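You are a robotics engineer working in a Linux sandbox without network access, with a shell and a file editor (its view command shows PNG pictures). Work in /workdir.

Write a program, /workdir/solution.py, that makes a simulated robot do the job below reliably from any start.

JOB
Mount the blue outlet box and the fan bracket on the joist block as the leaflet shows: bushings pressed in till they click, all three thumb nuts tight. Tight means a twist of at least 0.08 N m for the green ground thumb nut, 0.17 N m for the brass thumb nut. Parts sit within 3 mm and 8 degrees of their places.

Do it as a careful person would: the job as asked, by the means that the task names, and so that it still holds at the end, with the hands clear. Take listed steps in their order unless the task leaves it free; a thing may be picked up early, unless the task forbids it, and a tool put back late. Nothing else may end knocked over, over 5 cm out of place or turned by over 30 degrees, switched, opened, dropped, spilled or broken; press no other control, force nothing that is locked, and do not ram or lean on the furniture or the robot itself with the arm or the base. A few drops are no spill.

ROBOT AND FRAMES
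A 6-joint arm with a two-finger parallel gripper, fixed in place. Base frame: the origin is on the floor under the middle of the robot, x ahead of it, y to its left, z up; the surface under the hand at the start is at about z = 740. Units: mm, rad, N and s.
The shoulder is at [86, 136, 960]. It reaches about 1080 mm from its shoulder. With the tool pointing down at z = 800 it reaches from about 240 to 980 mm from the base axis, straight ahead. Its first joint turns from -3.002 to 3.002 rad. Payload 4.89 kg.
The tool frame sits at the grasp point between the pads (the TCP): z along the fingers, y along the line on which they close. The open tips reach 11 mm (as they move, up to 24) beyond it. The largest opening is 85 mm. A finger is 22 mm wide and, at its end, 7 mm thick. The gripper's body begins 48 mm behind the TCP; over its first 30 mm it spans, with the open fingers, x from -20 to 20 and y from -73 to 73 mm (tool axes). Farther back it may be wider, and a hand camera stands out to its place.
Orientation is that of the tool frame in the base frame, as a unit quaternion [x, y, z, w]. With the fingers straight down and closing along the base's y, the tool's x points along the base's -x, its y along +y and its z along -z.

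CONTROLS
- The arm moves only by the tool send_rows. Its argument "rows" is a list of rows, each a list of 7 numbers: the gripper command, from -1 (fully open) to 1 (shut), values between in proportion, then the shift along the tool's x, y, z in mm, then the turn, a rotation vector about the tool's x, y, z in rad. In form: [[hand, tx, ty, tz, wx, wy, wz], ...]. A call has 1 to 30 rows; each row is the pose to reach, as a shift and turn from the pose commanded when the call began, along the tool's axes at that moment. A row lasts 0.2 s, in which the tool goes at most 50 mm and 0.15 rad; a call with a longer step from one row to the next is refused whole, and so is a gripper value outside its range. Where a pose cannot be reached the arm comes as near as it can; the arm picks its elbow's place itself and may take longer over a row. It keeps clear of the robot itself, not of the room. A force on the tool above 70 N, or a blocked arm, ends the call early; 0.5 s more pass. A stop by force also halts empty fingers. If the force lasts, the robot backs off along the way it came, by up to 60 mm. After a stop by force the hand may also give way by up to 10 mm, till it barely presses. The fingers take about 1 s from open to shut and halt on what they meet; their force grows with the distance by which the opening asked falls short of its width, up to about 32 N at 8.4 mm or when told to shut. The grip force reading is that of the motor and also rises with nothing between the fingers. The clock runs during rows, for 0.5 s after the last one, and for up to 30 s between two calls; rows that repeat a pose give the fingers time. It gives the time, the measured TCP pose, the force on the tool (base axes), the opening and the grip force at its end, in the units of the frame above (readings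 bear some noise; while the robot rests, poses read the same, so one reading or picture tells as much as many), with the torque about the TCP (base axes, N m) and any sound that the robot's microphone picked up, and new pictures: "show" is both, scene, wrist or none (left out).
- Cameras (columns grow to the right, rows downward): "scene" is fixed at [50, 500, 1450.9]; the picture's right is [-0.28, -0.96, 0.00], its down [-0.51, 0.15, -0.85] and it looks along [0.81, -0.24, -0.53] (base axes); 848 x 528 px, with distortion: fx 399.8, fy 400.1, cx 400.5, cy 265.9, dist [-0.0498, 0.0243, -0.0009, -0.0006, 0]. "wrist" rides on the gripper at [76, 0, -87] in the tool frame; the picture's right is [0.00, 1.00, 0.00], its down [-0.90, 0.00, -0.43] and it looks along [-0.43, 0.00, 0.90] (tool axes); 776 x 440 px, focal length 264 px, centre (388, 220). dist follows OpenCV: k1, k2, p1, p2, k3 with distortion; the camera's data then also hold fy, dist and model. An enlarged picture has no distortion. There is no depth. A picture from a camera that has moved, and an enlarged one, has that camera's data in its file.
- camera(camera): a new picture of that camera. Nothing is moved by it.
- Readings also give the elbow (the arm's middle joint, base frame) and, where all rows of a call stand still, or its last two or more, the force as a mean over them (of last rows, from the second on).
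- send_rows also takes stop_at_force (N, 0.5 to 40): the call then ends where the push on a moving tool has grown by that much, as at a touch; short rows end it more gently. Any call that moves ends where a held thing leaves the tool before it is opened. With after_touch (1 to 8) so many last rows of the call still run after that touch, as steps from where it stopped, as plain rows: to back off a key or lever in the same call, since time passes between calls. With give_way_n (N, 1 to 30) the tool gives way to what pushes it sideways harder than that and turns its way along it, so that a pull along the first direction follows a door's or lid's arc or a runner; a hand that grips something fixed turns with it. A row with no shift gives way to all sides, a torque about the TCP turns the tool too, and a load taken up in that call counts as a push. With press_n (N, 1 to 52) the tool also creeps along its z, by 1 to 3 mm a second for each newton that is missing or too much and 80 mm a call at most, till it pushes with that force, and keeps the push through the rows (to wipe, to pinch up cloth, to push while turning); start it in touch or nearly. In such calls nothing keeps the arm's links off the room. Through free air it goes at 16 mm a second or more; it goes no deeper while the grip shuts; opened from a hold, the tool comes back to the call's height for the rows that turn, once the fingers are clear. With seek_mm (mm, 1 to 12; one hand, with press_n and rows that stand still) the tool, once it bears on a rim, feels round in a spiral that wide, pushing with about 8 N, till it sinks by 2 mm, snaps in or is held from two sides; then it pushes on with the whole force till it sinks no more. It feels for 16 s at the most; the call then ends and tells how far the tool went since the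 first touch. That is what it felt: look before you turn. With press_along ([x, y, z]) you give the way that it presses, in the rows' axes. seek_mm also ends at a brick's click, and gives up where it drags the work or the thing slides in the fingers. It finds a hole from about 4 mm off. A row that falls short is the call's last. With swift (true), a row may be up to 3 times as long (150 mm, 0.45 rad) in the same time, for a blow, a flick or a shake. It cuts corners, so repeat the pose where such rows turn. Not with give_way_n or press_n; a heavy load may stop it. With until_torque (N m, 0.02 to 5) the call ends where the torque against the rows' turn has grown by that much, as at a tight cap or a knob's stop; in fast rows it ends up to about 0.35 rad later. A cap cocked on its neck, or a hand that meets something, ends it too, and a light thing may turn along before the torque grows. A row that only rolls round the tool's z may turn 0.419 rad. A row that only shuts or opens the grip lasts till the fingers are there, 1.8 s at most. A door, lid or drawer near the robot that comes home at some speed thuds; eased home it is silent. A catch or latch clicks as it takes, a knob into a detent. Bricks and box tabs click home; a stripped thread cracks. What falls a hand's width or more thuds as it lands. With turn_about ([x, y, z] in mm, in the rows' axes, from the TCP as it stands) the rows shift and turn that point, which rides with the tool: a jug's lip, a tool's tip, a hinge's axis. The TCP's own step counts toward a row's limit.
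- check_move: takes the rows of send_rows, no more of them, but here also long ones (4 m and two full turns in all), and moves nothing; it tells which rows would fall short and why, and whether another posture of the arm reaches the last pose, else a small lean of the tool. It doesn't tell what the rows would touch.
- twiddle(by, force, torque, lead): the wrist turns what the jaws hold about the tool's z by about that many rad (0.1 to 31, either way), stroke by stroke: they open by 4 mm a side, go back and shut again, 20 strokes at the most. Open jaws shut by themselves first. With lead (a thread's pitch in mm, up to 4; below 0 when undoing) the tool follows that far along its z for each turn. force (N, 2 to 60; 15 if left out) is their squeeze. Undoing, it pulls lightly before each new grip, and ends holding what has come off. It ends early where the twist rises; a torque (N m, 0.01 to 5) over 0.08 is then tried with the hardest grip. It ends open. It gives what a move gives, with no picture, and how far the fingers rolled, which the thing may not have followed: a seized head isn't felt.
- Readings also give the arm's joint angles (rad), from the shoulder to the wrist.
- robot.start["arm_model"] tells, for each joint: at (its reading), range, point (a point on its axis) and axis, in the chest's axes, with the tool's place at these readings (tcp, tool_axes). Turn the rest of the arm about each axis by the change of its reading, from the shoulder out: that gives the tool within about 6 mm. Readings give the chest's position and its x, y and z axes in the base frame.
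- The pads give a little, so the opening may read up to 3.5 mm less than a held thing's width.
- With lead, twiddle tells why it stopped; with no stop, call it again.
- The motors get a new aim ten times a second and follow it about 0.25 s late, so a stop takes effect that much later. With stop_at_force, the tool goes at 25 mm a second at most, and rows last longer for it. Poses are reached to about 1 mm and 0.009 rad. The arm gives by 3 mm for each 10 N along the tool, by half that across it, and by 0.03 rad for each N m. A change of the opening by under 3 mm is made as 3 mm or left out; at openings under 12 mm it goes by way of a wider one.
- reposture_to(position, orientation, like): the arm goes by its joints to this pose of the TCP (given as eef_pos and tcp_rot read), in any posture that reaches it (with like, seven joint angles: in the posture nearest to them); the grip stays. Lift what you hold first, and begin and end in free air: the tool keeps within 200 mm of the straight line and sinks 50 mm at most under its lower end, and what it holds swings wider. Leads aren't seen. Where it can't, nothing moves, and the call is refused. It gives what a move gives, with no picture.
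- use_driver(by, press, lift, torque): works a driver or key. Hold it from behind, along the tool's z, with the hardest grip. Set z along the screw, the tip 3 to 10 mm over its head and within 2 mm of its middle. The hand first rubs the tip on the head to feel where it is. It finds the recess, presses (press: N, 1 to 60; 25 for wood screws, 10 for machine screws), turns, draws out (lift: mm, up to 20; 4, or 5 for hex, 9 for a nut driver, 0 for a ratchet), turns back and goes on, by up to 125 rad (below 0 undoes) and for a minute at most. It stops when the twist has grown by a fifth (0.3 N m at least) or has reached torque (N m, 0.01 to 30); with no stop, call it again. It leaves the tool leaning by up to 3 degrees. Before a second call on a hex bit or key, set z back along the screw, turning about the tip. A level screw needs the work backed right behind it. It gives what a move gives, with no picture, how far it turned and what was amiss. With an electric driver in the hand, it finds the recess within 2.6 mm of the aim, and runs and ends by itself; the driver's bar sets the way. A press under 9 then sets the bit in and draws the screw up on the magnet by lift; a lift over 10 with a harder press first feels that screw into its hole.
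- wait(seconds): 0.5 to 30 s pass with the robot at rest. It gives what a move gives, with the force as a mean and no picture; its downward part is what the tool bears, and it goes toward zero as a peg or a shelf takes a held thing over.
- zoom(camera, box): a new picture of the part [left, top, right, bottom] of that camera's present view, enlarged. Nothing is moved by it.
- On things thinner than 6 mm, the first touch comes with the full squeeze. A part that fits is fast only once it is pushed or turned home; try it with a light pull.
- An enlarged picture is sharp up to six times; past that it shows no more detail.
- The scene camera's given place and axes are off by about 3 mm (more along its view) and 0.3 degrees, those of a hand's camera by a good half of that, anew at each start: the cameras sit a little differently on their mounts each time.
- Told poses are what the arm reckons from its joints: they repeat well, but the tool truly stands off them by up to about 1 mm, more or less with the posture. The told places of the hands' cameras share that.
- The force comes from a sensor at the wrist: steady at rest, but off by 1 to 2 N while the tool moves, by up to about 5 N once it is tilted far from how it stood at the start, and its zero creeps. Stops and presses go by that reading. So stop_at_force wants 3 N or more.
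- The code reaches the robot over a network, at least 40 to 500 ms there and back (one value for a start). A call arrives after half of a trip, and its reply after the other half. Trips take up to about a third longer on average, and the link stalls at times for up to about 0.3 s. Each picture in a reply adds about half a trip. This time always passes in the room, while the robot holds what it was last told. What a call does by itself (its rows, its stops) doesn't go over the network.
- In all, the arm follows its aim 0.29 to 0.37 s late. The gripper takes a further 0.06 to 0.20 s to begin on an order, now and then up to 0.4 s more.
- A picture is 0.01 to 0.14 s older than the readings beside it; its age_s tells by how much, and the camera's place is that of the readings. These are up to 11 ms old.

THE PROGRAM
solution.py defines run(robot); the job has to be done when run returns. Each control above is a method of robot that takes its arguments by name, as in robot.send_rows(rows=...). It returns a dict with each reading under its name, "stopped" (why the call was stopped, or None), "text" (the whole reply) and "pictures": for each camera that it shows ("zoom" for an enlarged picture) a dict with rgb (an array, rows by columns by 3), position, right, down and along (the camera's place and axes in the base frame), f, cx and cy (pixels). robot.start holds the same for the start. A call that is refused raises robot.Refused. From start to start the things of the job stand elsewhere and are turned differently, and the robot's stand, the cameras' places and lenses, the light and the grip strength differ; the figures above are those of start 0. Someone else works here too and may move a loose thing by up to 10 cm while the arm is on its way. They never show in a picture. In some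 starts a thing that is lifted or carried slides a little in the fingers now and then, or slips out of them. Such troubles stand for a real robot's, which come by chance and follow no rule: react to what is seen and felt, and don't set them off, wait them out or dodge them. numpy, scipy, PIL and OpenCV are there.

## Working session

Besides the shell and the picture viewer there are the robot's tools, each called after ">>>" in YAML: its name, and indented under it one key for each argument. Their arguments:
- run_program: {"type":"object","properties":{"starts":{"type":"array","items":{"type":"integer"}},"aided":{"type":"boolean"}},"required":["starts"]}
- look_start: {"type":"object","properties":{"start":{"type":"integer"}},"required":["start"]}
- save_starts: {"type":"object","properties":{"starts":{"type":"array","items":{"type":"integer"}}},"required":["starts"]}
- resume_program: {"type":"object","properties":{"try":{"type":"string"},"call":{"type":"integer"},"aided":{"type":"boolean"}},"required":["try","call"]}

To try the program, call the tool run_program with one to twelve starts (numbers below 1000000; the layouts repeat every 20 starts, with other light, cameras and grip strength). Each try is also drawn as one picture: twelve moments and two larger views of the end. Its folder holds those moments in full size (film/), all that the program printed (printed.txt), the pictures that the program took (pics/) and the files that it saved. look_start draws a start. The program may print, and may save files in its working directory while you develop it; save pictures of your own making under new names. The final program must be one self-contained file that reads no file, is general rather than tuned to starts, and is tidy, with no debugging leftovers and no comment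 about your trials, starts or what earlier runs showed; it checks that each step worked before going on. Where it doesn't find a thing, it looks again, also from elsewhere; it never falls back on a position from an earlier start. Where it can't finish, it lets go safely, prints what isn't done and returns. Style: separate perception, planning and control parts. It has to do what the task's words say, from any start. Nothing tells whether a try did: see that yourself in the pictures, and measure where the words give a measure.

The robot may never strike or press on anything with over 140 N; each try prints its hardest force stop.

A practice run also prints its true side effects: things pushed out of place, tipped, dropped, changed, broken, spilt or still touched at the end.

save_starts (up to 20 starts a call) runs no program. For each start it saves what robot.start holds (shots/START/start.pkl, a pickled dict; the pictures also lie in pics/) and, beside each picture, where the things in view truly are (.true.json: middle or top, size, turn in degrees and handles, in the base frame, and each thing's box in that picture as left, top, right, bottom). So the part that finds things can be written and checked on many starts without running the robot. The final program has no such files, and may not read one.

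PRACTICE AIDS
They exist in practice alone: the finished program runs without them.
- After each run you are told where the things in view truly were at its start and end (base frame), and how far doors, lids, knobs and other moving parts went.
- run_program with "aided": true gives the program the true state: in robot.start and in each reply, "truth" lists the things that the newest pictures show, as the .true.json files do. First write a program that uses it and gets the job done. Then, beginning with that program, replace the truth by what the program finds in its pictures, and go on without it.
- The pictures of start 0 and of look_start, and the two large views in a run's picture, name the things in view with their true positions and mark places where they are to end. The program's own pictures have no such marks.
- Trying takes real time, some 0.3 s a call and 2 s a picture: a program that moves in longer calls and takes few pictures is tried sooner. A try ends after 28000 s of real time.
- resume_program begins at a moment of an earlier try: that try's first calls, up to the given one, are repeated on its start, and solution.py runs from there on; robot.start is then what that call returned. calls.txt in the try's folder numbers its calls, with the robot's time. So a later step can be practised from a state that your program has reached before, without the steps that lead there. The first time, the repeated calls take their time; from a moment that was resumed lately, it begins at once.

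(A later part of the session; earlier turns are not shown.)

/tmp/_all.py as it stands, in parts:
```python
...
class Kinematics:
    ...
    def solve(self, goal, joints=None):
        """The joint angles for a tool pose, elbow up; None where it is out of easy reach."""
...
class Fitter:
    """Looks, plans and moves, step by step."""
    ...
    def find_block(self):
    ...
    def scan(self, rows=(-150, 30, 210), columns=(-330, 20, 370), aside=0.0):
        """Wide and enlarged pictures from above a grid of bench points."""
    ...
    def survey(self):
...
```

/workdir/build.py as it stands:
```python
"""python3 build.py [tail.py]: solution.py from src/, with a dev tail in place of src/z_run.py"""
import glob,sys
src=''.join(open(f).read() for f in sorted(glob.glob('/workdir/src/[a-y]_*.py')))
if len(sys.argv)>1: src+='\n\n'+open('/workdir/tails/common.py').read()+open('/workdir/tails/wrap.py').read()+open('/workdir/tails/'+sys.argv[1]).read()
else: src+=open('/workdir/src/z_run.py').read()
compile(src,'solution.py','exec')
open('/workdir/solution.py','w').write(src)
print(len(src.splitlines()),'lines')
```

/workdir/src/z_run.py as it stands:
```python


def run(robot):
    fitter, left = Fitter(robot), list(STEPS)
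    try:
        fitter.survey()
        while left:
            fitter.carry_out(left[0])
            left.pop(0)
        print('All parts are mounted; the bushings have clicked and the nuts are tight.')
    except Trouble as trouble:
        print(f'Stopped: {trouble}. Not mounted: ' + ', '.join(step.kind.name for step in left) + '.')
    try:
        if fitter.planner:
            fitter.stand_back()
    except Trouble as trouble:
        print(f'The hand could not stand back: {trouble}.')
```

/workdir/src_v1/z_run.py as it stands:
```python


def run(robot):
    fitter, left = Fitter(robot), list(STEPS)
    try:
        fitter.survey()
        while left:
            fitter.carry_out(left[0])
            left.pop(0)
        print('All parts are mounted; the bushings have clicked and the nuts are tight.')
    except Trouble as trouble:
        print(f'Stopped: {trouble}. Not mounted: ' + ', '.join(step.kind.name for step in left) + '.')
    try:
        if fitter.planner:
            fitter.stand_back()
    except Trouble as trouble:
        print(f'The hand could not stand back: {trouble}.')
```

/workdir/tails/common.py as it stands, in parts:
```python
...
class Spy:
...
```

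>>> run_program:
  starts: [62,66,69,70,71,75,77,78,60,61,63,67]
  aided: true

```text
start 62: the program ran to its end; ended at 235 s after 105 calls; force stops 0; side effects: none; picture: runs/021_start62/film.png
truly, at the start (base frame, mm): blue outlet box middle [618.0, 22.0, 768.0], turned -90.0 degrees; steel spacer middle [547.0, -59.0, 767.0], turned 158.0 degrees; rubber isolator middle [622.0, -530.0, 753.0], turned 88.0 degrees; wide washer middle [578.0, -420.0, 759.0], turned -90.0 degrees; steel spacer middle [726.0, 76.0, 758.0], turned -45.0 degrees; rubber isolator middle [355.0, -257.0, 744.0], turned 116.0 degrees; wide washer middle [518.0, -420.0, 759.0], turned -90.0 degrees; ball seat bracket middle [651.0, -425.0, 774.0], turned -90.0 degrees; green ground thumb nut middle [460.0, -46.0, 756.0], turned -134.0 degrees; cable bushing middle [697.0, 178.0, 752.0], turned -38.0 degrees; brass thumb nut middle [578.0, -485.0, 756.0], turned 90.0 degrees; cable bushing middle [604.0, 159.0, 758.0], turned 171.0 degrees; brass thumb nut middle [518.0, -485.0, 756.0], turned 90.0 degrees; joist block middle [548.0, -190.0, 803.0], turned -90.0 degrees; grey kit board middle [573.0, -190.0, 751.0], turned -90.0 degrees; outlet box leaflet middle [832.0, -165.0, 873.0], turned -93.0 degrees
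truly, at the end (base frame, mm): blue outlet box middle [618.0, 22.0, 768.0], turned -90.0 degrees; steel spacer middle [547.0, -59.0, 767.0], turned 158.0 degrees; rubber isolator middle [622.0, -530.0, 753.0], turned 88.0 degrees; wide washer middle [578.0, -420.0, 759.0], turned -90.0 degrees; steel spacer middle [726.0, 76.0, 758.0], turned -45.0 degrees; rubber isolator middle [355.0, -257.0, 744.0], turned 116.0 degrees; wide washer middle [518.0, -420.0, 759.0], turned -90.0 degrees; ball seat bracket middle [651.0, -425.0, 774.0], turned -90.0 degrees; green ground thumb nut middle [460.0, -46.0, 756.0], turned -134.0 degrees; cable bushing middle [697.0, 178.0, 752.0], turned -38.0 degrees; brass thumb nut middle [578.0, -485.0, 756.0], turned 90.0 degrees; cable bushing middle [604.0, 159.0, 758.0], turned 171.0 degrees; brass thumb nut middle [518.0, -485.0, 756.0], turned 90.0 degrees; blue plug middle [604.0, -708.0, 746.0], turned 179.0 degrees; green plug middle [640.0, -708.0, 746.0], turned 179.0 degrees; red plug middle [676.0, -708.0, 746.0], turned 179.0 degrees
  scan 1 () {}
  calib [-1.83 -1.78  1.25  1.09 -0.16 -0.94] [ 547.87 -189.74  795.09] T0.1 Y-0.1 [0.89 0.86 0.85 0.89 0.9  0.92 0.89]

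start 66: the program ran to its end; ended at 244 s after 112 calls; force stops 0; side effects: none; picture: runs/021_start66/film.png
truly, at the start (base frame, mm): blue outlet box middle [716.0, 231.0, 764.0], turned -3.0 degrees; steel spacer middle [763.0, -37.0, 767.0], turned 113.0 degrees; rubber isolator middle [547.0, -189.0, 750.0], turned 179.0 degrees; wide washer middle [678.0, -420.0, 759.0], turned -90.0 degrees; steel spacer middle [926.0, 100.0, 758.0], turned -125.0 degrees; rubber isolator middle [715.0, -51.0, 753.0], turned 12.0 degrees; wide washer middle [618.0, -420.0, 759.0], turned -90.0 degrees; ball seat bracket middle [751.0, -425.0, 774.0], turned -90.0 degrees; green ground thumb nut middle [612.0, -25.0, 756.0], turned 66.0 degrees; cable bushing middle [456.0, 143.0, 749.0], turned 178.0 degrees; brass thumb nut middle [678.0, -485.0, 756.0], turned 90.0 degrees; cable bushing middle [539.0, 79.0, 754.0], turned 78.0 degrees; brass thumb nut middle [618.0, -485.0, 756.0], turned 90.0 degrees; joist block middle [648.0, -190.0, 803.0], turned -90.0 degrees; grey kit board middle [673.0, -190.0, 751.0], turned -90.0 degrees
truly, at the end (base frame, mm): blue outlet box middle [716.0, 231.0, 764.0], turned -3.0 degrees; steel spacer middle [763.0, -37.0, 767.0], turned 113.0 degrees; rubber isolator middle [547.0, -189.0, 750.0], turned 179.0 degrees; wide washer middle [678.0, -420.0, 759.0], turned -90.0 degrees; steel spacer middle [926.0, 100.0, 758.0], turned -125.0 degrees; rubber isolator middle [715.0, -51.0, 753.0], turned 12.0 degrees; wide washer middle [618.0, -420.0, 759.0], turned -90.0 degrees; ball seat bracket middle [751.0, -425.0, 774.0], turned -90.0 degrees; green ground thumb nut middle [612.0, -25.0,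 756.0], turned 66.0 degrees; cable bushing middle [456.0, 143.0, 749.0], turned 178.0 degrees; brass thumb nut middle [678.0, -485.0, 756.0], turned 90.0 degrees; cable bushing middle [539.0, 79.0, 754.0], turned 78.0 degrees; brass thumb nut middle [618.0, -485.0, 756.0], turned 90.0 degrees; joist block middle [648.0, -190.0, 803.0], turned -90.0 degrees; grey kit board middle [673.0, -190.0, 751.0], turned -90.0 degrees; blue plug middle [704.0, -708.0, 746.0], turned 179.0 degrees
  scan 1 () {}
  calib [-0.58 -0.48  0.76 -0.99 -0.17  1.62] [ 648.21 -189.7   795.22] T0.1 Y-0.1 [0.9  0.88 0.88 0.88 0.92 0.91 0.85]

start 69: the program ran to its end; ended at 230 s after 105 calls; force stops 0; side effects: none; picture: runs/021_start69/film.png
truly, at the start (base frame, mm): blue outlet box middle [841.0, -174.0, 768.0], turned -135.0 degrees; steel spacer middle [1013.0, -71.0, 758.0], turned -113.0 degrees; rubber isolator middle [380.0, -616.0, 744.0], turned 145.0 degrees; wide washer middle [501.0, -458.0, 759.0], turned -135.0 degrees; steel spacer middle [580.0, -164.0, 747.0], turned 48.0 degrees; rubber isolator middle [460.0, -207.0, 744.0], turned -25.0 degrees; wide washer middle [458.0, -416.0, 759.0], turned -135.0 degrees; ball seat bracket middle [326.0, -302.0, 765.0], turned -127.0 degrees; green ground thumb nut middle [856.0, -283.0, 748.0], turned -136.0 degrees; cable bushing middle [701.0, -98.0, 758.0], turned 34.0 degrees; brass thumb nut middle [455.0, -504.0, 756.0], turned 45.0 degrees; cable bushing middle [1007.0, 16.0, 749.0], turned -56.0 degrees; brass thumb nut middle [412.0, -462.0, 756.0], turned 45.0 degrees; joist block middle [642.0, -274.0, 803.0], turned -135.0 degrees; grey kit board middle [660.0, -292.0, 751.0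], turned -135.0 degrees
truly, at the end (base frame, mm): blue outlet box middle [841.0, -174.0, 768.0], turned -135.0 degrees; steel spacer middle [1013.0, -71.0, 758.0], turned -113.0 degrees; rubber isolator middle [380.0, -616.0, 744.0], turned 145.0 degrees; wide washer middle [501.0, -458.0, 759.0], turned -135.0 degrees; steel spacer middle [580.0, -164.0, 747.0], turned 48.0 degrees; rubber isolator middle [460.0, -207.0, 744.0], turned -25.0 degrees; wide washer middle [458.0, -416.0, 759.0], turned -135.0 degrees; ball seat bracket middle [326.0, -302.0, 765.0], turned -127.0 degrees; cable bushing middle [701.0, -98.0, 758.0], turned 34.0 degrees; brass thumb nut middle [455.0, -504.0, 756.0], turned 45.0 degrees; cable bushing middle [1007.0, 16.0, 749.0], turned -56.0 degrees; brass thumb nut middle [412.0, -462.0, 756.0], turned 45.0 degrees; blue plug middle [315.0, -680.0, 746.0], turned 134.0 degrees; green plug middle [341.0, -706.0, 746.0], turned 134.0 degrees; red plug middle [366.0, -731.0, 746.0], turned 134.0 degrees; joist block middle [642.0, -274.0, 803.0], turned -135.0 degrees
  scan 1 () {}
  calib [-0.23 -0.07  1.25  1.08  0.37  0.74] [ 642.29 -273.99  794.69] T0.2 Y-45.2 [0.92 0.89 0.88 0.91 0.93 0.9  0.87]

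start 70: the program ran to its end; ended at 207 s after 96 calls; force stops 0; side effects: none; picture: runs/021_start70/film.png
truly, at the start (base frame, mm): blue outlet box middle [643.0, 1.0, 768.0], turned 80.0 degrees; steel spacer middle [660.0, 118.0, 767.0], turned -4.0 degrees; rubber isolator middle [706.0, -333.0, 744.0], turned 30.0 degrees; wide washer middle [578.0, -420.0, 759.0], turned -90.0 degrees; steel spacer middle [455.0, -47.0, 767.0], turned 143.0 degrees; rubber isolator middle [353.0, -275.0, 744.0], turned -8.0 degrees; wide washer middle [518.0, -420.0, 759.0], turned -90.0 degrees; ball seat bracket middle [652.0, -538.0, 774.0], turned -98.0 degrees; green ground thumb nut middle [653.0, -107.0, 756.0], turned -169.0 degrees; cable bushing middle [663.0, 181.0, 750.0], turned 168.0 degrees; brass thumb nut middle [578.0, -485.0, 756.0], turned 90.0 degrees; cable bushing middle [594.0, 161.0, 758.0], turned 96.0 degrees; brass thumb nut middle [518.0, -485.0, 756.0], turned 90.0 degrees
truly, at the end (base frame, mm): blue outlet box middle [643.0, 1.0, 768.0], turned 80.0 degrees; steel spacer middle [660.0, 118.0, 767.0], turned -4.0 degrees; rubber isolator middle [706.0, -333.0, 744.0], turned 30.0 degrees; wide washer middle [578.0, -420.0, 759.0], turned -90.0 degrees; steel spacer middle [455.0, -47.0, 767.0], turned 143.0 degrees; rubber isolator middle [353.0, -275.0, 744.0], turned -8.0 degrees; wide washer middle [518.0, -420.0, 759.0], turned -90.0 degrees; ball seat bracket middle [652.0, -538.0, 774.0], turned -98.0 degrees; green ground thumb nut middle [653.0, -107.0, 756.0], turned -169.0 degrees; cable bushing middle [663.0, 181.0, 750.0], turned 168.0 degrees; brass thumb nut middle [578.0, -485.0, 756.0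], turned 90.0 degrees; cable bushing middle [594.0, 161.0, 758.0], turned 96.0 degrees; brass thumb nut middle [518.0, -485.0, 756.0], turned 90.0 degrees; blue plug middle [604.0, -708.0, 746.0], turned 179.0 degrees; green plug middle [640.0, -708.0, 746.0], turned 179.0 degrees; red plug middle [676.0, -708.0, 746.0], turned 179.0 degrees
  scan 1 () {}
  calib [ 1.22 -0.73 -1.91 -0.1   0.63  0.7 ] [ 548.02 -190.3   795.35] T0.1 Y-0.2 [0.91 0.9  0.88 0.92 0.91 0.92 0.9 ]

start 71: the program crashed; ended at 25 s after 7 calls; force stops 0; side effects: none; picture: runs/021_start71/film.png
truly, at the start (base frame, mm): blue outlet box middle [315.0, 629.0, 768.0], turned -45.0 degrees; steel spacer middle [143.0, 601.0, 767.0], turned -151.0 degrees; rubber isolator middle [470.0, 594.0, 749.0], turned 156.0 degrees; wide washer middle [600.0, 288.0, 759.0], turned -45.0 degrees; steel spacer middle [164.0, 469.0, 758.0], turned 85.0 degrees; rubber isolator middle [644.0, 169.0, 753.0], turned 25.0 degrees; wide washer middle [557.0, 246.0, 759.0], turned -45.0 degrees; ball seat bracket middle [655.0, 337.0, 774.0], turned -45.0 degrees; green ground thumb nut middle [177.0, 559.0, 756.0], turned -135.0 degrees; cable bushing middle [178.0, 684.0, 758.0], turned 65.0 degrees; brass thumb nut middle [646.0, 243.0, 756.0], turned 135.0 degrees; cable bushing middle [331.0, 797.0, 749.0], turned -112.0 degrees; brass thumb nut middle [603.0, 200.0, 756.0], turned 135.0 degrees; blue plug middle [822.0, 103.0, 746.0], turned -136.0 degrees; green plug middle [847.0, 129.0, 746.0], turned -136.0 degrees
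truly, at the end (base frame, mm): blue outlet box middle [315.0, 629.0, 768.0], turned -45.0 degrees; steel spacer middle [143.0, 601.0, 767.0], turned -151.0 degrees; rubber isolator middle [470.0, 594.0, 749.0], turned 156.0 degrees; wide washer middle [600.0, 288.0, 759.0], turned -45.0 degrees; steel spacer middle [164.0, 469.0, 758.0], turned 85.0 degrees; rubber isolator middle [644.0, 169.0, 753.0], turned 25.0 degrees; wide washer middle [557.0, 246.0, 759.0], turned -45.0 degrees; ball seat bracket middle [655.0, 337.0, 774.0], turned -45.0 degrees; green ground thumb nut middle [177.0, 559.0, 756.0], turned -135.0 degrees; cable bushing middle [178.0, 684.0, 758.0], turned 65.0 degrees; brass thumb nut middle [646.0, 243.0, 756.0], turned 135.0 degrees; cable bushing middle [331.0, 797.0, 749.0], turned -112.0 degrees; brass thumb nut middle [603.0, 200.0, 756.0], turned 135.0 degrees; joist block middle [416.0, 430.0, 803.0], turned -45.0 degrees; grey kit board middle [433.0, 448.0, 751.0], turned -45.0 degrees
Traceback (most recent call last):
  File "solution.py", line 2054, in run
    F.find_block(); spy.seen.clear(); wide,close=F.scan(); scan_truth=list(spy.seen)
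                                                 ~~~~~~^^
  File "solution.py", line 2016, in new
    out=old(F,*a,**k)
  File "solution.py", line 1565, in scan
    self.go(self.planner.viewpoint(point, 480, FULL_OPENING, facing, 18 * DEG, 8 * DEG))
    ~~~~~~~^^^^^^^^^^^^^^^^^^^^^^^^^^^^^^^^^^^^^^^^^^^^^^^^^^^^^^^^^^^^^^^^^^^^^^^^^^^^^
  File "solution.py", line 1521, in go
    self.arm.run_along(way, pace)
    ~~~~~~~~~~~~~~~~~~^^^^^^^^^^^
  File "solution.py", line 1426, in run_along
    raise Trouble('the arm did not get where it was sent')
<run_path>.Trouble: the arm did not get where it was sent

start 75: the program ran to its end; ended at 265 s after 112 calls; force stops 0; side effects: none; picture: runs/021_start75/film.png
truly, at the start (base frame, mm): blue outlet box middle [785.0, 181.0, 759.0], turned 147.0 degrees; steel spacer middle [436.0, -124.0, 758.0], turned -46.0 degrees; rubber isolator middle [481.0, -334.0, 753.0], turned -87.0 degrees; wide washer middle [578.0, -370.0, 759.0], turned -90.0 degrees; steel spacer middle [663.0, 18.0, 767.0], turned -55.0 degrees; rubber isolator middle [698.0, -258.0, 751.0], turned 124.0 degrees; wide washer middle [518.0, -370.0, 759.0], turned -90.0 degrees; ball seat bracket middle [725.0, -424.0, 771.0], turned 169.0 degrees; green ground thumb nut middle [619.0, 26.0, 756.0], turned -49.0 degrees; cable bushing middle [436.0, 212.0, 754.0], turned 90.0 degrees; brass thumb nut middle [578.0, -435.0, 756.0], turned 90.0 degrees; cable bushing middle [560.0, 100.0, 758.0], turned -77.0 degrees; brass thumb nut middle [518.0, -435.0, 756.0], turned 90.0 degrees; joist block middle [548.0, -140.0, 803.0], turned -90.0 degrees; grey kit board middle [573.0, -140.0, 751.0], turned -90.0 degrees; outlet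 box leaflet middle [833.0, -144.0, 873.0], turned -89.0 degrees
truly, at the end (base frame, mm): blue outlet box middle [785.0, 181.0, 759.0], turned 147.0 degrees; steel spacer middle [436.0, -124.0, 758.0], turned -46.0 degrees; rubber isolator middle [481.0, -334.0, 753.0], turned -87.0 degrees; wide washer middle [578.0, -370.0, 759.0], turned -90.0 degrees; steel spacer middle [663.0, 18.0, 767.0], turned -55.0 degrees; rubber isolator middle [698.0, -258.0, 751.0], turned 124.0 degrees; wide washer middle [518.0, -370.0, 759.0], turned -90.0 degrees; ball seat bracket middle [725.0, -424.0, 771.0], turned 169.0 degrees; green ground thumb nut middle [619.0, 26.0, 756.0], turned -49.0 degrees; cable bushing middle [436.0, 212.0, 754.0], turned 90.0 degrees; brass thumb nut middle [578.0, -435.0, 756.0], turned 90.0 degrees; cable bushing middle [560.0, 100.0, 758.0], turned -77.0 degrees; brass thumb nut middle [518.0, -435.0, 756.0], turned 90.0 degrees; blue plug middle [604.0, -658.0, 746.0], turned 179.0 degrees; green plug middle [640.0, -658.0, 746.0], turned 179.0 degrees; red plug middle [676.0, -658.0, 746.0], turned 179.0 degrees
  scan 1 () {}
  calib [-1.13 -0.07  3.03  1.55 -0.08 -0.6 ] [ 547.01 -139.92  794.9 ] T0.1 Y-0.1 [0.89 0.81 0.82 0.86 0.88 0.89 0.82]

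start 77: the program ran to its end; ended at 305 s after 122 calls; force stops 0; side effects: none; picture: runs/021_start77/film.png
truly, at the start (base frame, mm): blue outlet box middle [618.0, -28.0, 768.0], turned -90.0 degrees; steel spacer middle [536.0, -82.0, 767.0], turned -170.0 degrees; rubber isolator middle [698.0, -343.0, 751.0], turned 5.0 degrees; wide washer middle [578.0, -470.0, 759.0], turned -90.0 degrees; steel spacer middle [832.0, 9.0, 758.0], turned 61.0 degrees; rubber isolator middle [700.0, -555.0, 750.0], turned -37.0 degrees; wide washer middle [518.0, -470.0, 759.0], turned -90.0 degrees; ball seat bracket middle [522.0, -614.0, 772.0], turned -10.0 degrees; green ground thumb nut middle [509.0, 162.0, 748.0], turned -67.0 degrees; cable bushing middle [712.0, 212.0, 749.0], turned 32.0 degrees; brass thumb nut middle [578.0, -535.0, 756.0], turned 90.0 degrees; cable bushing middle [435.0, -29.0, 754.0], turned 90.0 degrees; brass thumb nut middle [518.0, -535.0, 756.0], turned 90.0 degrees; joist block middle [548.0, -240.0, 803.0], turned -90.0 degrees; grey kit board middle [573.0, -240.0, 751.0], turned -90.0 degrees; outlet box leaflet middle [851.0, -258.0, 873.0], turned -94.0 degrees
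truly, at the end (base frame, mm): blue outlet box middle [618.0, -28.0, 768.0], turned -90.0 degrees; steel spacer middle [536.0, -82.0, 767.0], turned -170.0 degrees; rubber isolator middle [698.0, -343.0, 751.0], turned 5.0 degrees; wide washer middle [578.0, -470.0, 759.0], turned -90.0 degrees; steel spacer middle [832.0, 9.0, 758.0], turned 61.0 degrees; rubber isolator middle [700.0, -555.0, 750.0], turned -37.0 degrees; wide washer middle [518.0, -470.0, 759.0], turned -90.0 degrees; ball seat bracket middle [522.0, -614.0, 772.0], turned -10.0 degrees; green ground thumb nut middle [509.0, 162.0, 748.0], turned -67.0 degrees; cable bushing middle [712.0, 212.0, 749.0], turned 32.0 degrees; brass thumb nut middle [578.0, -535.0, 756.0], turned 90.0 degrees; cable bushing middle [435.0, -29.0, 754.0], turned 90.0 degrees; brass thumb nut middle [518.0, -535.0, 756.0], turned 90.0 degrees; blue plug middle [604.0, -758.0, 746.0], turned 179.0 degrees; green plug middle [640.0, -758.0, 746.0], turned 179.0 degrees; red plug middle [676.0, -758.0, 746.0], turned 179.0 degrees
  scan 1 () {}
  calib [ 0.18 -1.67  1.64  0.77 -3.26  0.4 ] [ 548.57 -240.14  795.42] T0.2 Y-0.1 [0.92 0.88 0.86 0.91 0.9  0.9  0.89]

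start 78: the program ran to its end; ended at 233 s after 105 calls; force stops 0; side effects: none; picture: runs/021_start78/film.png
truly, at the start (base frame, mm): blue outlet box middle [686.0, -29.0, 768.0], turned 99.0 degrees; steel spacer middle [581.0, -7.0, 767.0], turned 5.0 degrees; rubber isolator middle [582.0, -471.0, 753.0], turned 150.0 degrees; wide washer middle [628.0, -520.0, 759.0], turned -90.0 degrees; steel spacer middle [798.0, 51.0, 758.0], turned -102.0 degrees; rubber isolator middle [526.0, -662.0, 750.0], turned -177.0 degrees; wide washer middle [568.0, -520.0, 759.0], turned -90.0 degrees; ball seat bracket middle [701.0, -525.0, 774.0], turned -90.0 degrees; green ground thumb nut middle [812.0, -26.0, 748.0], turned -118.0 degrees; cable bushing middle [664.0, 103.0, 749.0], turned -85.0 degrees; brass thumb nut middle [628.0, -585.0, 756.0], turned 90.0 degrees; cable bushing middle [518.0, -51.0, 758.0], turned -85.0 degrees; brass thumb nut middle [568.0, -585.0, 756.0], turned 90.0 degrees
truly, at the end (base frame, mm): blue outlet box middle [686.0, -29.0, 768.0], turned 99.0 degrees; steel spacer middle [581.0, -7.0, 767.0], turned 5.0 degrees; rubber isolator middle [582.0, -471.0, 753.0], turned 150.0 degrees; wide washer middle [628.0, -520.0, 759.0], turned -90.0 degrees; steel spacer middle [798.0, 51.0, 758.0], turned -102.0 degrees; rubber isolator middle [526.0, -662.0, 750.0], turned -177.0 degrees; wide washer middle [568.0, -520.0, 759.0], turned -90.0 degrees; ball seat bracket middle [701.0, -525.0, 774.0], turned -90.0 degrees; green ground thumb nut middle [812.0, -26.0, 748.0], turned -118.0 degrees; cable bushing middle [664.0, 103.0, 749.0], turned -85.0 degrees; brass thumb nut middle [628.0, -585.0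, 756.0], turned 90.0 degrees; cable bushing middle [518.0, -51.0, 758.0], turned -85.0 degrees; brass thumb nut middle [568.0, -585.0, 756.0], turned 90.0 degrees; blue plug middle [654.0, -808.0, 746.0], turned 179.0 degrees; green plug middle [690.0, -808.0, 746.0], turned 179.0 degrees; red plug middle [726.0, -808.0, 746.0], turned 179.0 degrees
  scan 1 () {}
  calib [ 1.63  2.29 -4.35  1.07 -1.06  0.53] [ 597.96 -289.74  794.91] T0.0 Y0.1 [0.9  0.91 0.9  0.92 0.92 0.91 0.92]

start 60: the program ran to its end; ended at 238 s after 99 calls; force stops 0; side effects: none; picture: runs/021_start60/film.png
truly, at the start (base frame, mm): blue outlet box middle [507.0, 129.0, 767.0], turned 61.0 degrees; steel spacer middle [789.0, 45.0, 758.0], turned 123.0 degrees; rubber isolator middle [668.0, -656.0, 744.0], turned -35.0 degrees; wide washer middle [628.0, -470.0, 759.0], turned -90.0 degrees; steel spacer middle [522.0, -51.0, 767.0], turned -66.0 degrees; rubber isolator middle [411.0, -477.0, 744.0], turned 60.0 degrees; wide washer middle [568.0, -470.0, 759.0], turned -90.0 degrees; ball seat bracket middle [760.0, -517.0, 772.0], turned 15.0 degrees; green ground thumb nut middle [640.0, 179.0, 748.0], turned 108.0 degrees; cable bushing middle [723.0, -190.0, 758.0], turned 106.0 degrees; brass thumb nut middle [628.0, -535.0, 756.0], turned 90.0 degrees; cable bushing middle [776.0, 119.0, 749.0], turned 58.0 degrees; brass thumb nut middle [568.0, -535.0, 756.0], turned 90.0 degrees; joist block middle [598.0, -240.0, 803.0], turned -90.0 degrees
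truly, at the end (base frame, mm): blue outlet box middle [507.0, 129.0, 767.0], turned 61.0 degrees; steel spacer middle [789.0, 45.0, 758.0], turned 123.0 degrees; rubber isolator middle [668.0, -656.0, 744.0], turned -35.0 degrees; wide washer middle [628.0, -470.0, 759.0], turned -90.0 degrees; steel spacer middle [522.0, -51.0, 767.0], turned -66.0 degrees; rubber isolator middle [411.0, -477.0, 744.0], turned 60.0 degrees; wide washer middle [568.0, -470.0, 759.0], turned -90.0 degrees; ball seat bracket middle [760.0, -517.0, 772.0], turned 15.0 degrees; green ground thumb nut middle [640.0, 179.0, 748.0], turned 108.0 degrees; cable bushing middle [723.0, -190.0, 758.0], turned 106.0 degrees; brass thumb nut middle [628.0, -535.0, 756.0], turned 90.0 degrees; cable bushing middle [776.0, 119.0, 749.0], turned 58.0 degrees; brass thumb nut middle [568.0, -535.0, 756.0], turned 90.0 degrees; joist block middle [598.0, -240.0, 803.0], turned -90.0 degrees; grey kit board middle [623.0, -240.0, 751.0], turned -90.0 degrees; blue plug middle [654.0, -758.0, 746.0], turned 179.0 degrees
  scan 1 () {}
  calib [-1.43  0.68  1.17  2.44  1.07  0.8 ] [ 597.61 -238.76  794.57] T0.1 Y0.1 [0.91 0.92 0.9  0.93 0.92 0.9  0.91]

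start 61: the program ran to its end; ended at 212 s after 96 calls; force stops 0; side effects: none; picture: runs/021_start61/film.png
truly, at the start (base frame, mm): blue outlet box middle [618.0, -28.0, 768.0], turned -90.0 degrees; steel spacer middle [379.0, -321.0, 758.0], turned 108.0 degrees; rubber isolator middle [682.0, -324.0, 753.0], turned 90.0 degrees; wide washer middle [578.0, -470.0, 759.0], turned -90.0 degrees; steel spacer middle [745.0, 32.0, 758.0], turned 130.0 degrees; rubber isolator middle [646.0, -155.0, 753.0], turned 170.0 degrees; wide washer middle [518.0, -470.0, 759.0], turned -90.0 degrees; ball seat bracket middle [721.0, -540.0, 771.0], turned 154.0 degrees; green ground thumb nut middle [481.0, -22.0, 756.0], turned 121.0 degrees; cable bushing middle [455.0, 171.0, 749.0], turned 130.0 degrees; brass thumb nut middle [578.0, -535.0, 756.0], turned 90.0 degrees; cable bushing middle [551.0, 85.0, 758.0], turned -162.0 degrees; brass thumb nut middle [518.0, -535.0, 756.0], turned 90.0 degrees; joist block middle [548.0, -240.0, 803.0], turned -90.0 degrees; grey kit board middle [573.0, -240.0, 751.0], turned -90.0 degrees; outlet box leaflet middle [820.0, -241.0, 873.0], turned -92.0 degrees
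truly, at the end (base frame, mm): blue outlet box middle [618.0, -28.0, 768.0], turned -90.0 degrees; rubber isolator middle [682.0, -324.0, 753.0], turned 90.0 degrees; wide washer middle [578.0, -470.0, 759.0], turned -90.0 degrees; steel spacer middle [745.0, 32.0, 758.0], turned 130.0 degrees; rubber isolator middle [646.0, -155.0, 753.0], turned 170.0 degrees; wide washer middle [518.0, -470.0, 759.0], turned -90.0 degrees; ball seat bracket middle [721.0, -540.0, 771.0], turned 154.0 degrees; green ground thumb nut middle [481.0, -22.0, 756.0], turned 121.0 degrees; cable bushing middle [455.0, 171.0, 749.0], turned 130.0 degrees; brass thumb nut middle [578.0, -535.0, 756.0], turned 90.0 degrees; cable bushing middle [551.0, 85.0, 758.0], turned -162.0 degrees; brass thumb nut middle [518.0, -535.0, 756.0], turned 90.0 degrees; blue plug middle [604.0, -758.0, 746.0], turned 179.0 degrees; green plug middle [640.0, -758.0, 746.0], turned 179.0 degrees; red plug middle [676.0, -758.0, 746.0], turned 179.0 degrees; yellow plug middle [710.0, -758.0, 746.0], turned 1.0 degrees
  scan 1 () {}
  calib [ 0.14  0.93 -2.1   0.62  0.56  0.95] [ 548.01 -240.02  794.38] T0.1 Y-0.0 [0.92 0.92 0.9  0.93 0.92 0.92 0.92]

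start 63: the program ran to its end; ended at 235 s after 96 calls; force stops 0; side effects: none; picture: runs/021_start63/film.png
truly, at the start (base frame, mm): blue outlet box middle [618.0, 22.0, 768.0], turned -90.0 degrees; steel spacer middle [464.0, -51.0, 767.0], turned 177.0 degrees; rubber isolator middle [534.0, -375.0, 753.0], turned -43.0 degrees; wide washer middle [578.0, -420.0, 759.0], turned -90.0 degrees; steel spacer middle [544.0, 221.0, 758.0], turned -51.0 degrees; rubber isolator middle [391.0, -362.0, 744.0], turned -149.0 degrees; wide washer middle [518.0, -420.0, 759.0], turned -90.0 degrees; ball seat bracket middle [681.0, -503.0, 774.0], turned -60.0 degrees; green ground thumb nut middle [528.0, 11.0, 756.0], turned -79.0 degrees; cable bushing middle [494.0, 199.0, 749.0], turned -100.0 degrees; brass thumb nut middle [578.0, -485.0, 756.0], turned 90.0 degrees; cable bushing middle [755.0, 228.0, 749.0], turned -64.0 degrees; brass thumb nut middle [518.0, -485.0, 756.0], turned 90.0 degrees; joist block middle [548.0, -190.0, 803.0], turned -90.0 degrees; grey kit board middle [573.0, -190.0, 751.0], turned -90.0 degrees
truly, at the end (base frame, mm): blue outlet box middle [618.0, 22.0, 768.0], turned -90.0 degrees; steel spacer middle [464.0, -51.0, 767.0], turned 177.0 degrees; rubber isolator middle [534.0, -375.0, 753.0], turned -43.0 degrees; wide washer middle [578.0, -420.0, 759.0], turned -90.0 degrees; steel spacer middle [544.0, 221.0, 758.0], turned -51.0 degrees; rubber isolator middle [391.0, -362.0, 744.0], turned -149.0 degrees; wide washer middle [518.0, -420.0, 759.0], turned -90.0 degrees; ball seat bracket middle [681.0, -503.0, 774.0], turned -60.0 degrees; green ground thumb nut middle [528.0, 11.0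, 756.0], turned -79.0 degrees; cable bushing middle [494.0, 199.0, 749.0], turned -100.0 degrees; brass thumb nut middle [578.0, -485.0, 756.0], turned 90.0 degrees; cable bushing middle [755.0, 228.0, 749.0], turned -64.0 degrees; brass thumb nut middle [518.0, -485.0, 756.0], turned 90.0 degrees; blue plug middle [604.0, -708.0, 746.0], turned 179.0 degrees; green plug middle [640.0, -708.0, 746.0], turned 179.0 degrees; red plug middle [676.0, -708.0, 746.0], turned 179.0 degrees
  scan 1 () {}
  calib [-0.32 -0.39 -2.69  1.4  -2.23  0.92] [ 547.85 -189.8   794.76] T0.0 Y-0.0 [0.9  0.9  0.9  0.92 0.92 0.92 0.92]

start 67: the program ran to its end; ended at 208 s after 98 calls; force stops 0; side effects: none; picture: runs/021_start67/film.png
truly, at the start (base frame, mm): blue outlet box middle [585.0, 181.0, 764.0], turned -29.0 degrees; steel spacer middle [721.0, 125.0, 758.0], turned -158.0 degrees; rubber isolator middle [486.0, -429.0, 753.0], turned -111.0 degrees; wide washer middle [578.0, -470.0, 759.0], turned -90.0 degrees; steel spacer middle [454.0, -214.0, 767.0], turned 24.0 degrees; rubber isolator middle [401.0, -358.0, 744.0], turned -28.0 degrees; wide washer middle [518.0, -470.0, 759.0], turned -90.0 degrees; ball seat bracket middle [701.0, -537.0, 773.0], turned 39.0 degrees; green ground thumb nut middle [341.0, -33.0, 748.0], turned -38.0 degrees; cable bushing middle [485.0, -99.0, 758.0], turned 74.0 degrees; brass thumb nut middle [578.0, -535.0, 756.0], turned 90.0 degrees; cable bushing middle [632.0, 64.0, 758.0], turned 168.0 degrees; brass thumb nut middle [518.0, -535.0, 756.0], turned 90.0 degrees; joist block middle [548.0, -240.0, 803.0], turned -90.0 degrees; grey kit board middle [573.0, -240.0, 751.0], turned -90.0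 degrees
truly, at the end (base frame, mm): blue outlet box middle [585.0, 181.0, 764.0], turned -29.0 degrees; steel spacer middle [721.0, 125.0, 758.0], turned -158.0 degrees; rubber isolator middle [486.0, -429.0, 753.0], turned -111.0 degrees; wide washer middle [578.0, -470.0, 759.0], turned -90.0 degrees; steel spacer middle [454.0, -214.0, 767.0], turned 24.0 degrees; rubber isolator middle [401.0, -358.0, 744.0], turned -28.0 degrees; wide washer middle [518.0, -470.0, 759.0], turned -90.0 degrees; ball seat bracket middle [701.0, -537.0, 773.0], turned 39.0 degrees; green ground thumb nut middle [341.0, -33.0, 748.0], turned -38.0 degrees; cable bushing middle [485.0, -99.0, 758.0], turned 74.0 degrees; brass thumb nut middle [578.0, -535.0, 756.0], turned 90.0 degrees; cable bushing middle [632.0, 64.0, 758.0], turned 168.0 degrees; brass thumb nut middle [518.0, -535.0, 756.0], turned 90.0 degrees; joist block middle [548.0, -240.0, 803.0], turned -90.0 degrees; grey kit board middle [573.0, -240.0, 751.0], turned -90.0 degrees; blue plug middle [604.0, -758.0, 746.0], turned 179.0 degrees
  scan 1 () {}
  calib [ 1.44 -1.02  0.68  4.02  2.29  1.5 ] [ 548.03 -240.35  795.59] T0.2 Y0.0 [0.92 0.92 0.9  0.9  0.9  0.87 0.91]
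```

>>> run_program:
  starts: [68,72,73,74,76,79]
  aided: true

```text
start 68: the program ran to its end; ended at 195 s after 96 calls; force stops 0; side effects: none; picture: runs/022_start68/film.png
truly, at the start (base frame, mm): blue outlet box middle [618.0, -128.0, 768.0], turned -90.0 degrees; steel spacer middle [722.0, -145.0, 758.0], turned -170.0 degrees; rubber isolator middle [640.0, -739.0, 744.0], turned -97.0 degrees; wide washer middle [578.0, -570.0, 759.0], turned -90.0 degrees; steel spacer middle [482.0, -492.0, 767.0], turned 134.0 degrees; rubber isolator middle [715.0, -263.0, 744.0], turned -137.0 degrees; wide washer middle [518.0, -570.0, 759.0], turned -90.0 degrees; ball seat bracket middle [668.0, -578.0, 774.0], turned 77.0 degrees; green ground thumb nut middle [435.0, -216.0, 748.0], turned -129.0 degrees; cable bushing middle [556.0, 104.0, 749.0], turned -83.0 degrees; brass thumb nut middle [578.0, -635.0, 756.0], turned 90.0 degrees; cable bushing middle [519.0, -65.0, 758.0], turned -122.0 degrees; brass thumb nut middle [518.0, -635.0, 756.0], turned 90.0 degrees; joist block middle [548.0, -340.0, 803.0], turned -90.0 degrees; grey kit board middle [573.0, -340.0, 751.0], turned -90.0 degrees
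truly, at the end (base frame, mm): blue outlet box middle [618.0, -128.0, 768.0], turned -90.0 degrees; steel spacer middle [722.0, -145.0, 758.0], turned -170.0 degrees; rubber isolator middle [640.0, -739.0, 744.0], turned -97.0 degrees; wide washer middle [578.0, -570.0, 759.0], turned -90.0 degrees; steel spacer middle [482.0, -492.0, 767.0], turned 134.0 degrees; rubber isolator middle [715.0, -263.0, 744.0], turned -137.0 degrees; wide washer middle [518.0, -570.0, 759.0], turned -90.0 degrees; ball seat bracket middle [668.0, -578.0, 774.0], turned 77.0 degrees; green ground thumb nut middle [435.0, -216.0, 748.0], turned -129.0 degrees; cable bushing middle [556.0, 104.0, 749.0], turned -83.0 degrees; brass thumb nut middle [578.0, -635.0, 756.0], turned 90.0 degrees; cable bushing middle [519.0, -65.0, 758.0], turned -122.0 degrees; brass thumb nut middle [518.0, -635.0, 756.0], turned 90.0 degrees; blue plug middle [604.0, -858.0, 746.0], turned 179.0 degrees; yellow plug middle [710.0, -858.0, 746.0], turned 1.0 degrees; joist block middle [548.0, -340.0, 803.0], turned -90.0 degrees
  scan 1 () {}
  calib [-1.66  0.3  -1.72  0.35 -0.05  1.87] [ 548.22 -340.02  794.81] T0.1 Y0.0 [0.91 0.9  0.87 0.9  0.89 0.9  0.89]

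start 72: the program ran to its end; ended at 207 s after 96 calls; force stops 0; side effects: none; picture: runs/022_start72/film.png
truly, at the start (base frame, mm): blue outlet box middle [618.0, -78.0, 768.0], turned -90.0 degrees; steel spacer middle [610.0, 116.0, 758.0], turned 101.0 degrees; rubber isolator middle [513.0, -626.0, 753.0], turned -166.0 degrees; wide washer middle [578.0, -520.0, 759.0], turned -90.0 degrees; steel spacer middle [661.0, -332.0, 767.0], turned 81.0 degrees; rubber isolator middle [350.0, -604.0, 744.0], turned -113.0 degrees; wide washer middle [518.0, -520.0, 759.0], turned -90.0 degrees; ball seat bracket middle [626.0, -659.0, 772.0], turned 6.0 degrees; green ground thumb nut middle [558.0, 50.0, 756.0], turned 25.0 degrees; cable bushing middle [470.0, 60.0, 758.0], turned 80.0 degrees; brass thumb nut middle [578.0, -585.0, 756.0], turned 90.0 degrees; cable bushing middle [479.0, -97.0, 758.0], turned -178.0 degrees; brass thumb nut middle [518.0, -585.0, 756.0], turned 90.0 degrees
truly, at the end (base frame, mm): blue outlet box middle [618.0, -78.0, 768.0], turned -90.0 degrees; steel spacer middle [610.0, 116.0, 758.0], turned 101.0 degrees; rubber isolator middle [513.0, -626.0, 753.0], turned -166.0 degrees; wide washer middle [578.0, -520.0, 759.0], turned -90.0 degrees; steel spacer middle [661.0, -332.0, 767.0], turned 81.0 degrees; rubber isolator middle [350.0, -604.0, 744.0], turned -113.0 degrees; wide washer middle [518.0, -520.0, 759.0], turned -90.0 degrees; ball seat bracket middle [626.0, -659.0, 772.0], turned 6.0 degrees; green ground thumb nut middle [558.0, 50.0, 756.0], turned 25.0 degrees; cable bushing middle [470.0, 60.0, 758.0], turned 80.0 degrees; brass thumb nut middle [578.0, -585.0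, 756.0], turned 90.0 degrees; cable bushing middle [479.0, -97.0, 758.0], turned -178.0 degrees; brass thumb nut middle [518.0, -585.0, 756.0], turned 90.0 degrees; joist block middle [548.0, -290.0, 803.0], turned -90.0 degrees; grey kit board middle [573.0, -290.0, 751.0], turned -90.0 degrees; blue plug middle [604.0, -808.0, 746.0], turned 179.0 degrees
  scan 1 () {}
  calib [-0.26  0.22 -1.04 -2.84 -0.24 -0.43] [ 548.15 -289.62  794.93] T0.1 Y0.2 [0.9  0.89 0.87 0.91 0.93 0.9  0.88]

start 73: the program ran to its end; ended at 195 s after 96 calls; force stops 0; side effects: none; picture: runs/022_start73/film.png
truly, at the start (base frame, mm): blue outlet box middle [632.0, -79.0, 768.0], turned -131.0 degrees; steel spacer middle [502.0, -108.0, 767.0], turned 104.0 degrees; rubber isolator middle [418.0, -407.0, 744.0], turned 18.0 degrees; wide washer middle [578.0, -520.0, 759.0], turned -90.0 degrees; steel spacer middle [768.0, -50.0, 758.0], turned 92.0 degrees; rubber isolator middle [478.0, -638.0, 753.0], turned -37.0 degrees; wide washer middle [518.0, -520.0, 759.0], turned -90.0 degrees; ball seat bracket middle [715.0, -590.0, 772.0], turned -144.0 degrees; green ground thumb nut middle [381.0, -114.0, 748.0], turned -43.0 degrees; cable bushing middle [508.0, 37.0, 758.0], turned -72.0 degrees; brass thumb nut middle [578.0, -585.0, 756.0], turned 90.0 degrees; cable bushing middle [373.0, -46.0, 749.0], turned -177.0 degrees; brass thumb nut middle [518.0, -585.0, 756.0], turned 90.0 degrees; joist block middle [548.0, -290.0, 803.0], turned -90.0 degrees; grey kit board middle [573.0, -290.0, 751.0], turned -90.0 degrees; outlet box leaflet middle [845.0, -291.0, 873.0], turned -88.0 degrees
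truly, at the end (base frame, mm): blue outlet box middle [632.0, -79.0, 768.0], turned -131.0 degrees; steel spacer middle [502.0, -108.0, 767.0], turned 104.0 degrees; wide washer middle [578.0, -520.0, 759.0], turned -90.0 degrees; steel spacer middle [768.0, -50.0, 758.0], turned 92.0 degrees; rubber isolator middle [478.0, -638.0, 753.0], turned -37.0 degrees; wide washer middle [518.0, -520.0, 759.0], turned -90.0 degrees; ball seat bracket middle [715.0, -590.0, 772.0], turned -144.0 degrees; green ground thumb nut middle [381.0, -114.0, 748.0], turned -43.0 degrees; cable bushing middle [508.0, 37.0, 758.0], turned -72.0 degrees; brass thumb nut middle [578.0, -585.0, 756.0], turned 90.0 degrees; cable bushing middle [373.0, -46.0, 749.0], turned -177.0 degrees; brass thumb nut middle [518.0, -585.0, 756.0], turned 90.0 degrees; blue plug middle [604.0, -808.0, 746.0], turned 179.0 degrees; yellow plug middle [710.0, -808.0, 746.0], turned 1.0 degrees; joist block middle [548.0, -290.0, 803.0], turned -90.0 degrees; grey kit board middle [573.0, -290.0, 751.0], turned -90.0 degrees
  scan 1 () {}
  calib [-0.06  0.68  0.32 -0.85 -3.15  1.85] [ 548.11 -289.86  794.58] T0.1 Y-0.1 [0.88 0.86 0.86 0.85 0.84 0.92 0.83]

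start 74: the program ran to its end; ended at 213 s after 96 calls; force stops 0; side effects: none; picture: runs/022_start74/film.png
truly, at the start (base frame, mm): blue outlet box middle [624.0, -16.0, 768.0], turned -175.0 degrees; steel spacer middle [506.0, 182.0, 758.0], turned 75.0 degrees; rubber isolator middle [440.0, -264.0, 744.0], turned -11.0 degrees; wide washer middle [578.0, -470.0, 759.0], turned -90.0 degrees; steel spacer middle [437.0, -204.0, 758.0], turned 83.0 degrees; rubber isolator middle [460.0, -479.0, 753.0], turned 85.0 degrees; wide washer middle [518.0, -470.0, 759.0], turned -90.0 degrees; ball seat bracket middle [685.0, -512.0, 774.0], turned 171.0 degrees; green ground thumb nut middle [560.0, 99.0, 756.0], turned 116.0 degrees; cable bushing middle [679.0, 116.0, 758.0], turned -103.0 degrees; brass thumb nut middle [578.0, -535.0, 756.0], turned 90.0 degrees; cable bushing middle [471.0, 80.0, 758.0], turned 63.0 degrees; brass thumb nut middle [518.0, -535.0, 756.0], turned 90.0 degrees
truly, at the end (base frame, mm): blue outlet box middle [624.0, -16.0, 768.0], turned -175.0 degrees; steel spacer middle [506.0, 182.0, 758.0], turned 75.0 degrees; rubber isolator middle [440.0, -264.0, 744.0], turned -11.0 degrees; wide washer middle [578.0, -470.0, 759.0], turned -90.0 degrees; steel spacer middle [437.0, -204.0, 758.0], turned 83.0 degrees; rubber isolator middle [460.0, -479.0, 753.0], turned 85.0 degrees; wide washer middle [518.0, -470.0, 759.0], turned -90.0 degrees; ball seat bracket middle [685.0, -512.0, 774.0], turned 171.0 degrees; green ground thumb nut middle [560.0, 99.0, 756.0], turned 116.0 degrees; cable bushing middle [679.0, 116.0, 758.0], turned -103.0 degrees; brass thumb nut middle [578.0, -535.0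, 756.0], turned 90.0 degrees; cable bushing middle [471.0, 80.0, 758.0], turned 63.0 degrees; brass thumb nut middle [518.0, -535.0, 756.0], turned 90.0 degrees; blue plug middle [604.0, -758.0, 746.0], turned 179.0 degrees; green plug middle [640.0, -758.0, 746.0], turned 179.0 degrees; red plug middle [676.0, -758.0, 746.0], turned 179.0 degrees
  scan 1 () {}
  calib [-1.35 -1.74  0.06 -0.22 -0.64  0.13] [ 547.97 -239.65  795.05] T0.1 Y-0.1 [0.85 0.85 0.86 0.87 0.86 0.92 0.83]

start 76: the program ran to its end; ended at 207 s after 96 calls; force stops 0; side effects: none; picture: runs/022_start76/film.png
truly, at the start (base frame, mm): blue outlet box middle [618.0, -28.0, 768.0], turned -90.0 degrees; steel spacer middle [461.0, 49.0, 767.0], turned 112.0 degrees; rubber isolator middle [661.0, -288.0, 753.0], turned -83.0 degrees; wide washer middle [578.0, -470.0, 759.0], turned -90.0 degrees; steel spacer middle [469.0, -67.0, 767.0], turned -34.0 degrees; rubber isolator middle [480.0, -467.0, 753.0], turned -104.0 degrees; wide washer middle [518.0, -470.0, 759.0], turned -90.0 degrees; ball seat bracket middle [693.0, -539.0, 774.0], turned 9.0 degrees; green ground thumb nut middle [682.0, 61.0, 756.0], turned 156.0 degrees; cable bushing middle [788.0, 71.0, 749.0], turned 168.0 degrees; brass thumb nut middle [578.0, -535.0, 756.0], turned 90.0 degrees; cable bushing middle [650.0, 157.0, 749.0], turned -15.0 degrees; brass thumb nut middle [518.0, -535.0, 756.0], turned 90.0 degrees; joist block middle [548.0, -240.0, 803.0], turned -90.0 degrees; grey kit board middle [573.0, -240.0, 751.0], turned -90.0 degrees
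truly, at the end (base frame, mm): blue outlet box middle [593.0, -10.0, 768.0], turned -90.0 degrees; steel spacer middle [461.0, 49.0, 767.0], turned 112.0 degrees; rubber isolator middle [661.0, -288.0, 753.0], turned -83.0 degrees; wide washer middle [578.0, -470.0, 759.0], turned -90.0 degrees; steel spacer middle [469.0, -67.0, 767.0], turned -34.0 degrees; rubber isolator middle [480.0, -467.0, 753.0], turned -104.0 degrees; wide washer middle [518.0, -470.0, 759.0], turned -90.0 degrees; ball seat bracket middle [693.0, -539.0, 774.0], turned 9.0 degrees; green ground thumb nut middle [682.0, 61.0, 756.0], turned 156.0 degrees; cable bushing middle [788.0, 71.0, 749.0], turned 168.0 degrees; brass thumb nut middle [578.0, -535.0, 756.0], turned 90.0 degrees; cable bushing middle [650.0, 157.0, 749.0], turned -15.0 degrees; brass thumb nut middle [518.0, -535.0, 756.0], turned 90.0 degrees; blue plug middle [604.0, -758.0, 746.0], turned 179.0 degrees; green plug middle [640.0, -758.0, 746.0], turned 179.0 degrees; red plug middle [676.0, -758.0, 746.0], turned 179.0 degrees
  scan 1 () {}
  calib [ 0.2  -2.01  1.11  0.92 -1.37  2.02] [ 548.16 -239.99  795.04] T0.1 Y-0.0 [0.91 0.91 0.9  0.91 0.91 0.92 0.92]

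start 79: the program ran to its end; ended at 218 s after 96 calls; force stops 0; side effects: none; picture: runs/022_start79/film.png
truly, at the start (base frame, mm): blue outlet box middle [748.0, 63.0, 768.0], turned 61.0 degrees; steel spacer middle [435.0, -39.0, 758.0], turned -171.0 degrees; rubber isolator middle [756.0, -485.0, 744.0], turned 78.0 degrees; wide washer middle [628.0, -520.0, 759.0], turned -90.0 degrees; steel spacer middle [570.0, 150.0, 758.0], turned -154.0 degrees; rubber isolator middle [456.0, -441.0, 744.0], turned -30.0 degrees; wide washer middle [568.0, -520.0, 759.0], turned -90.0 degrees; ball seat bracket middle [730.0, -606.0, 774.0], turned 107.0 degrees; green ground thumb nut middle [554.0, -129.0, 756.0], turned -165.0 degrees; cable bushing middle [573.0, -84.0, 758.0], turned 19.0 degrees; brass thumb nut middle [628.0, -585.0, 756.0], turned 90.0 degrees; cable bushing middle [594.0, -32.0, 758.0], turned -4.0 degrees; brass thumb nut middle [568.0, -585.0, 756.0], turned 90.0 degrees; joist block middle [598.0, -290.0, 803.0], turned -90.0 degrees
truly, at the end (base frame, mm): blue outlet box middle [748.0, 63.0, 768.0], turned 61.0 degrees; steel spacer middle [435.0, -39.0, 758.0], turned -171.0 degrees; rubber isolator middle [756.0, -485.0, 744.0], turned 78.0 degrees; wide washer middle [628.0, -520.0, 759.0], turned -90.0 degrees; steel spacer middle [570.0, 150.0, 758.0], turned -154.0 degrees; rubber isolator middle [456.0, -441.0, 744.0], turned -30.0 degrees; wide washer middle [568.0, -520.0, 759.0], turned -90.0 degrees; ball seat bracket middle [730.0, -606.0, 774.0], turned 107.0 degrees; green ground thumb nut middle [554.0, -129.0, 756.0], turned -165.0 degrees; cable bushing middle [573.0, -84.0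, 758.0], turned 19.0 degrees; brass thumb nut middle [628.0, -585.0, 756.0], turned 90.0 degrees; cable bushing middle [594.0, -32.0, 758.0], turned -4.0 degrees; brass thumb nut middle [568.0, -585.0, 756.0], turned 90.0 degrees; blue plug middle [654.0, -808.0, 746.0], turned 179.0 degrees; green plug middle [690.0, -808.0, 746.0], turned 179.0 degrees; red plug middle [726.0, -808.0, 746.0], turned 179.0 degrees
  scan 1 () {}
  calib [ 0.19 -0.2  -2.17  1.67  0.43 -2.64] [ 597.87 -289.34  793.87] T0.1 Y-0.1 [0.92 0.89 0.87 0.9  0.91 0.92 0.89]
```

```bash
cd /workdir
cat runs/021_start71/calls.txt | cut -c1-700; cat runs/021_start71/printed.txt | head -20 | cut -c1-400; ls runs/021_start71
```

```text
1 9.3 s send_rows
2 9.6 s zoom
3 12.4 s send_rows
4 18.5 s send_rows
5 18.8 s camera
6 19.3 s zoom
7 25.1 s send_rows
Traceback (most recent call last):
  File "solution.py", line 2054, in run
    F.find_block(); spy.seen.clear(); wide,close=F.scan(); scan_truth=list(spy.seen)
                                                 ~~~~~~^^
  File "solution.py", line 2016, in new
    out=old(F,*a,**k)
  File "solution.py", line 1565, in scan
    self.go(self.planner.viewpoint(point, 480, FULL_OPENING, facing, 18 * DEG, 8 * DEG))
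    ~~~~~~~^^^^^^^^^^^^^^^^^^^^^^^^^^^^^^^^^^^^^^^^^^^^^^^^^^^^^^^^^^^^^^^^^^^^^^^^^^^^^
  File "solution.py", line 1521, in go
    self.arm.run_along(way, pace)
    ~~~~~~~~~~~~~~~~~~^^^^^^^^^^^
  File "solution.py", line 1426, in run_along
    raise Trouble('the arm did not get where it was sent')
<run_path>.Trouble: the arm did not get where it was sent
calls.txt
film
film.png
pics
printed.txt
solution.py
```

```bash
cd /workdir && cat > tails/dbg.py <<'EOF'
def run(robot):
    spy=Spy(robot); F=Fitter(spy); old=F.arm.follow; log=[]
    def follow(poses,**k):
        j0=np.array(F.arm.reply['joint angles'])[F.kinematics.used]
        out=old(poses,**k); log.append((j0,poses,F.arm.reply)); return out
    F.arm.follow=follow
    try: F.find_block(); F.scan()
    except Trouble as e:
        j0,poses,r=log[-1]; print(e, F.bench.block); print(r['text']); print('from',j0); j=j0
        for p in poses:
            j=F.kinematics.solve(p,j if j is not None else None); print(p[:3,3],j,F.kinematics.solve(p))
        print(F.kinematics.range)
EOF
python3 build.py dbg.py
```

```text
2047 lines
```

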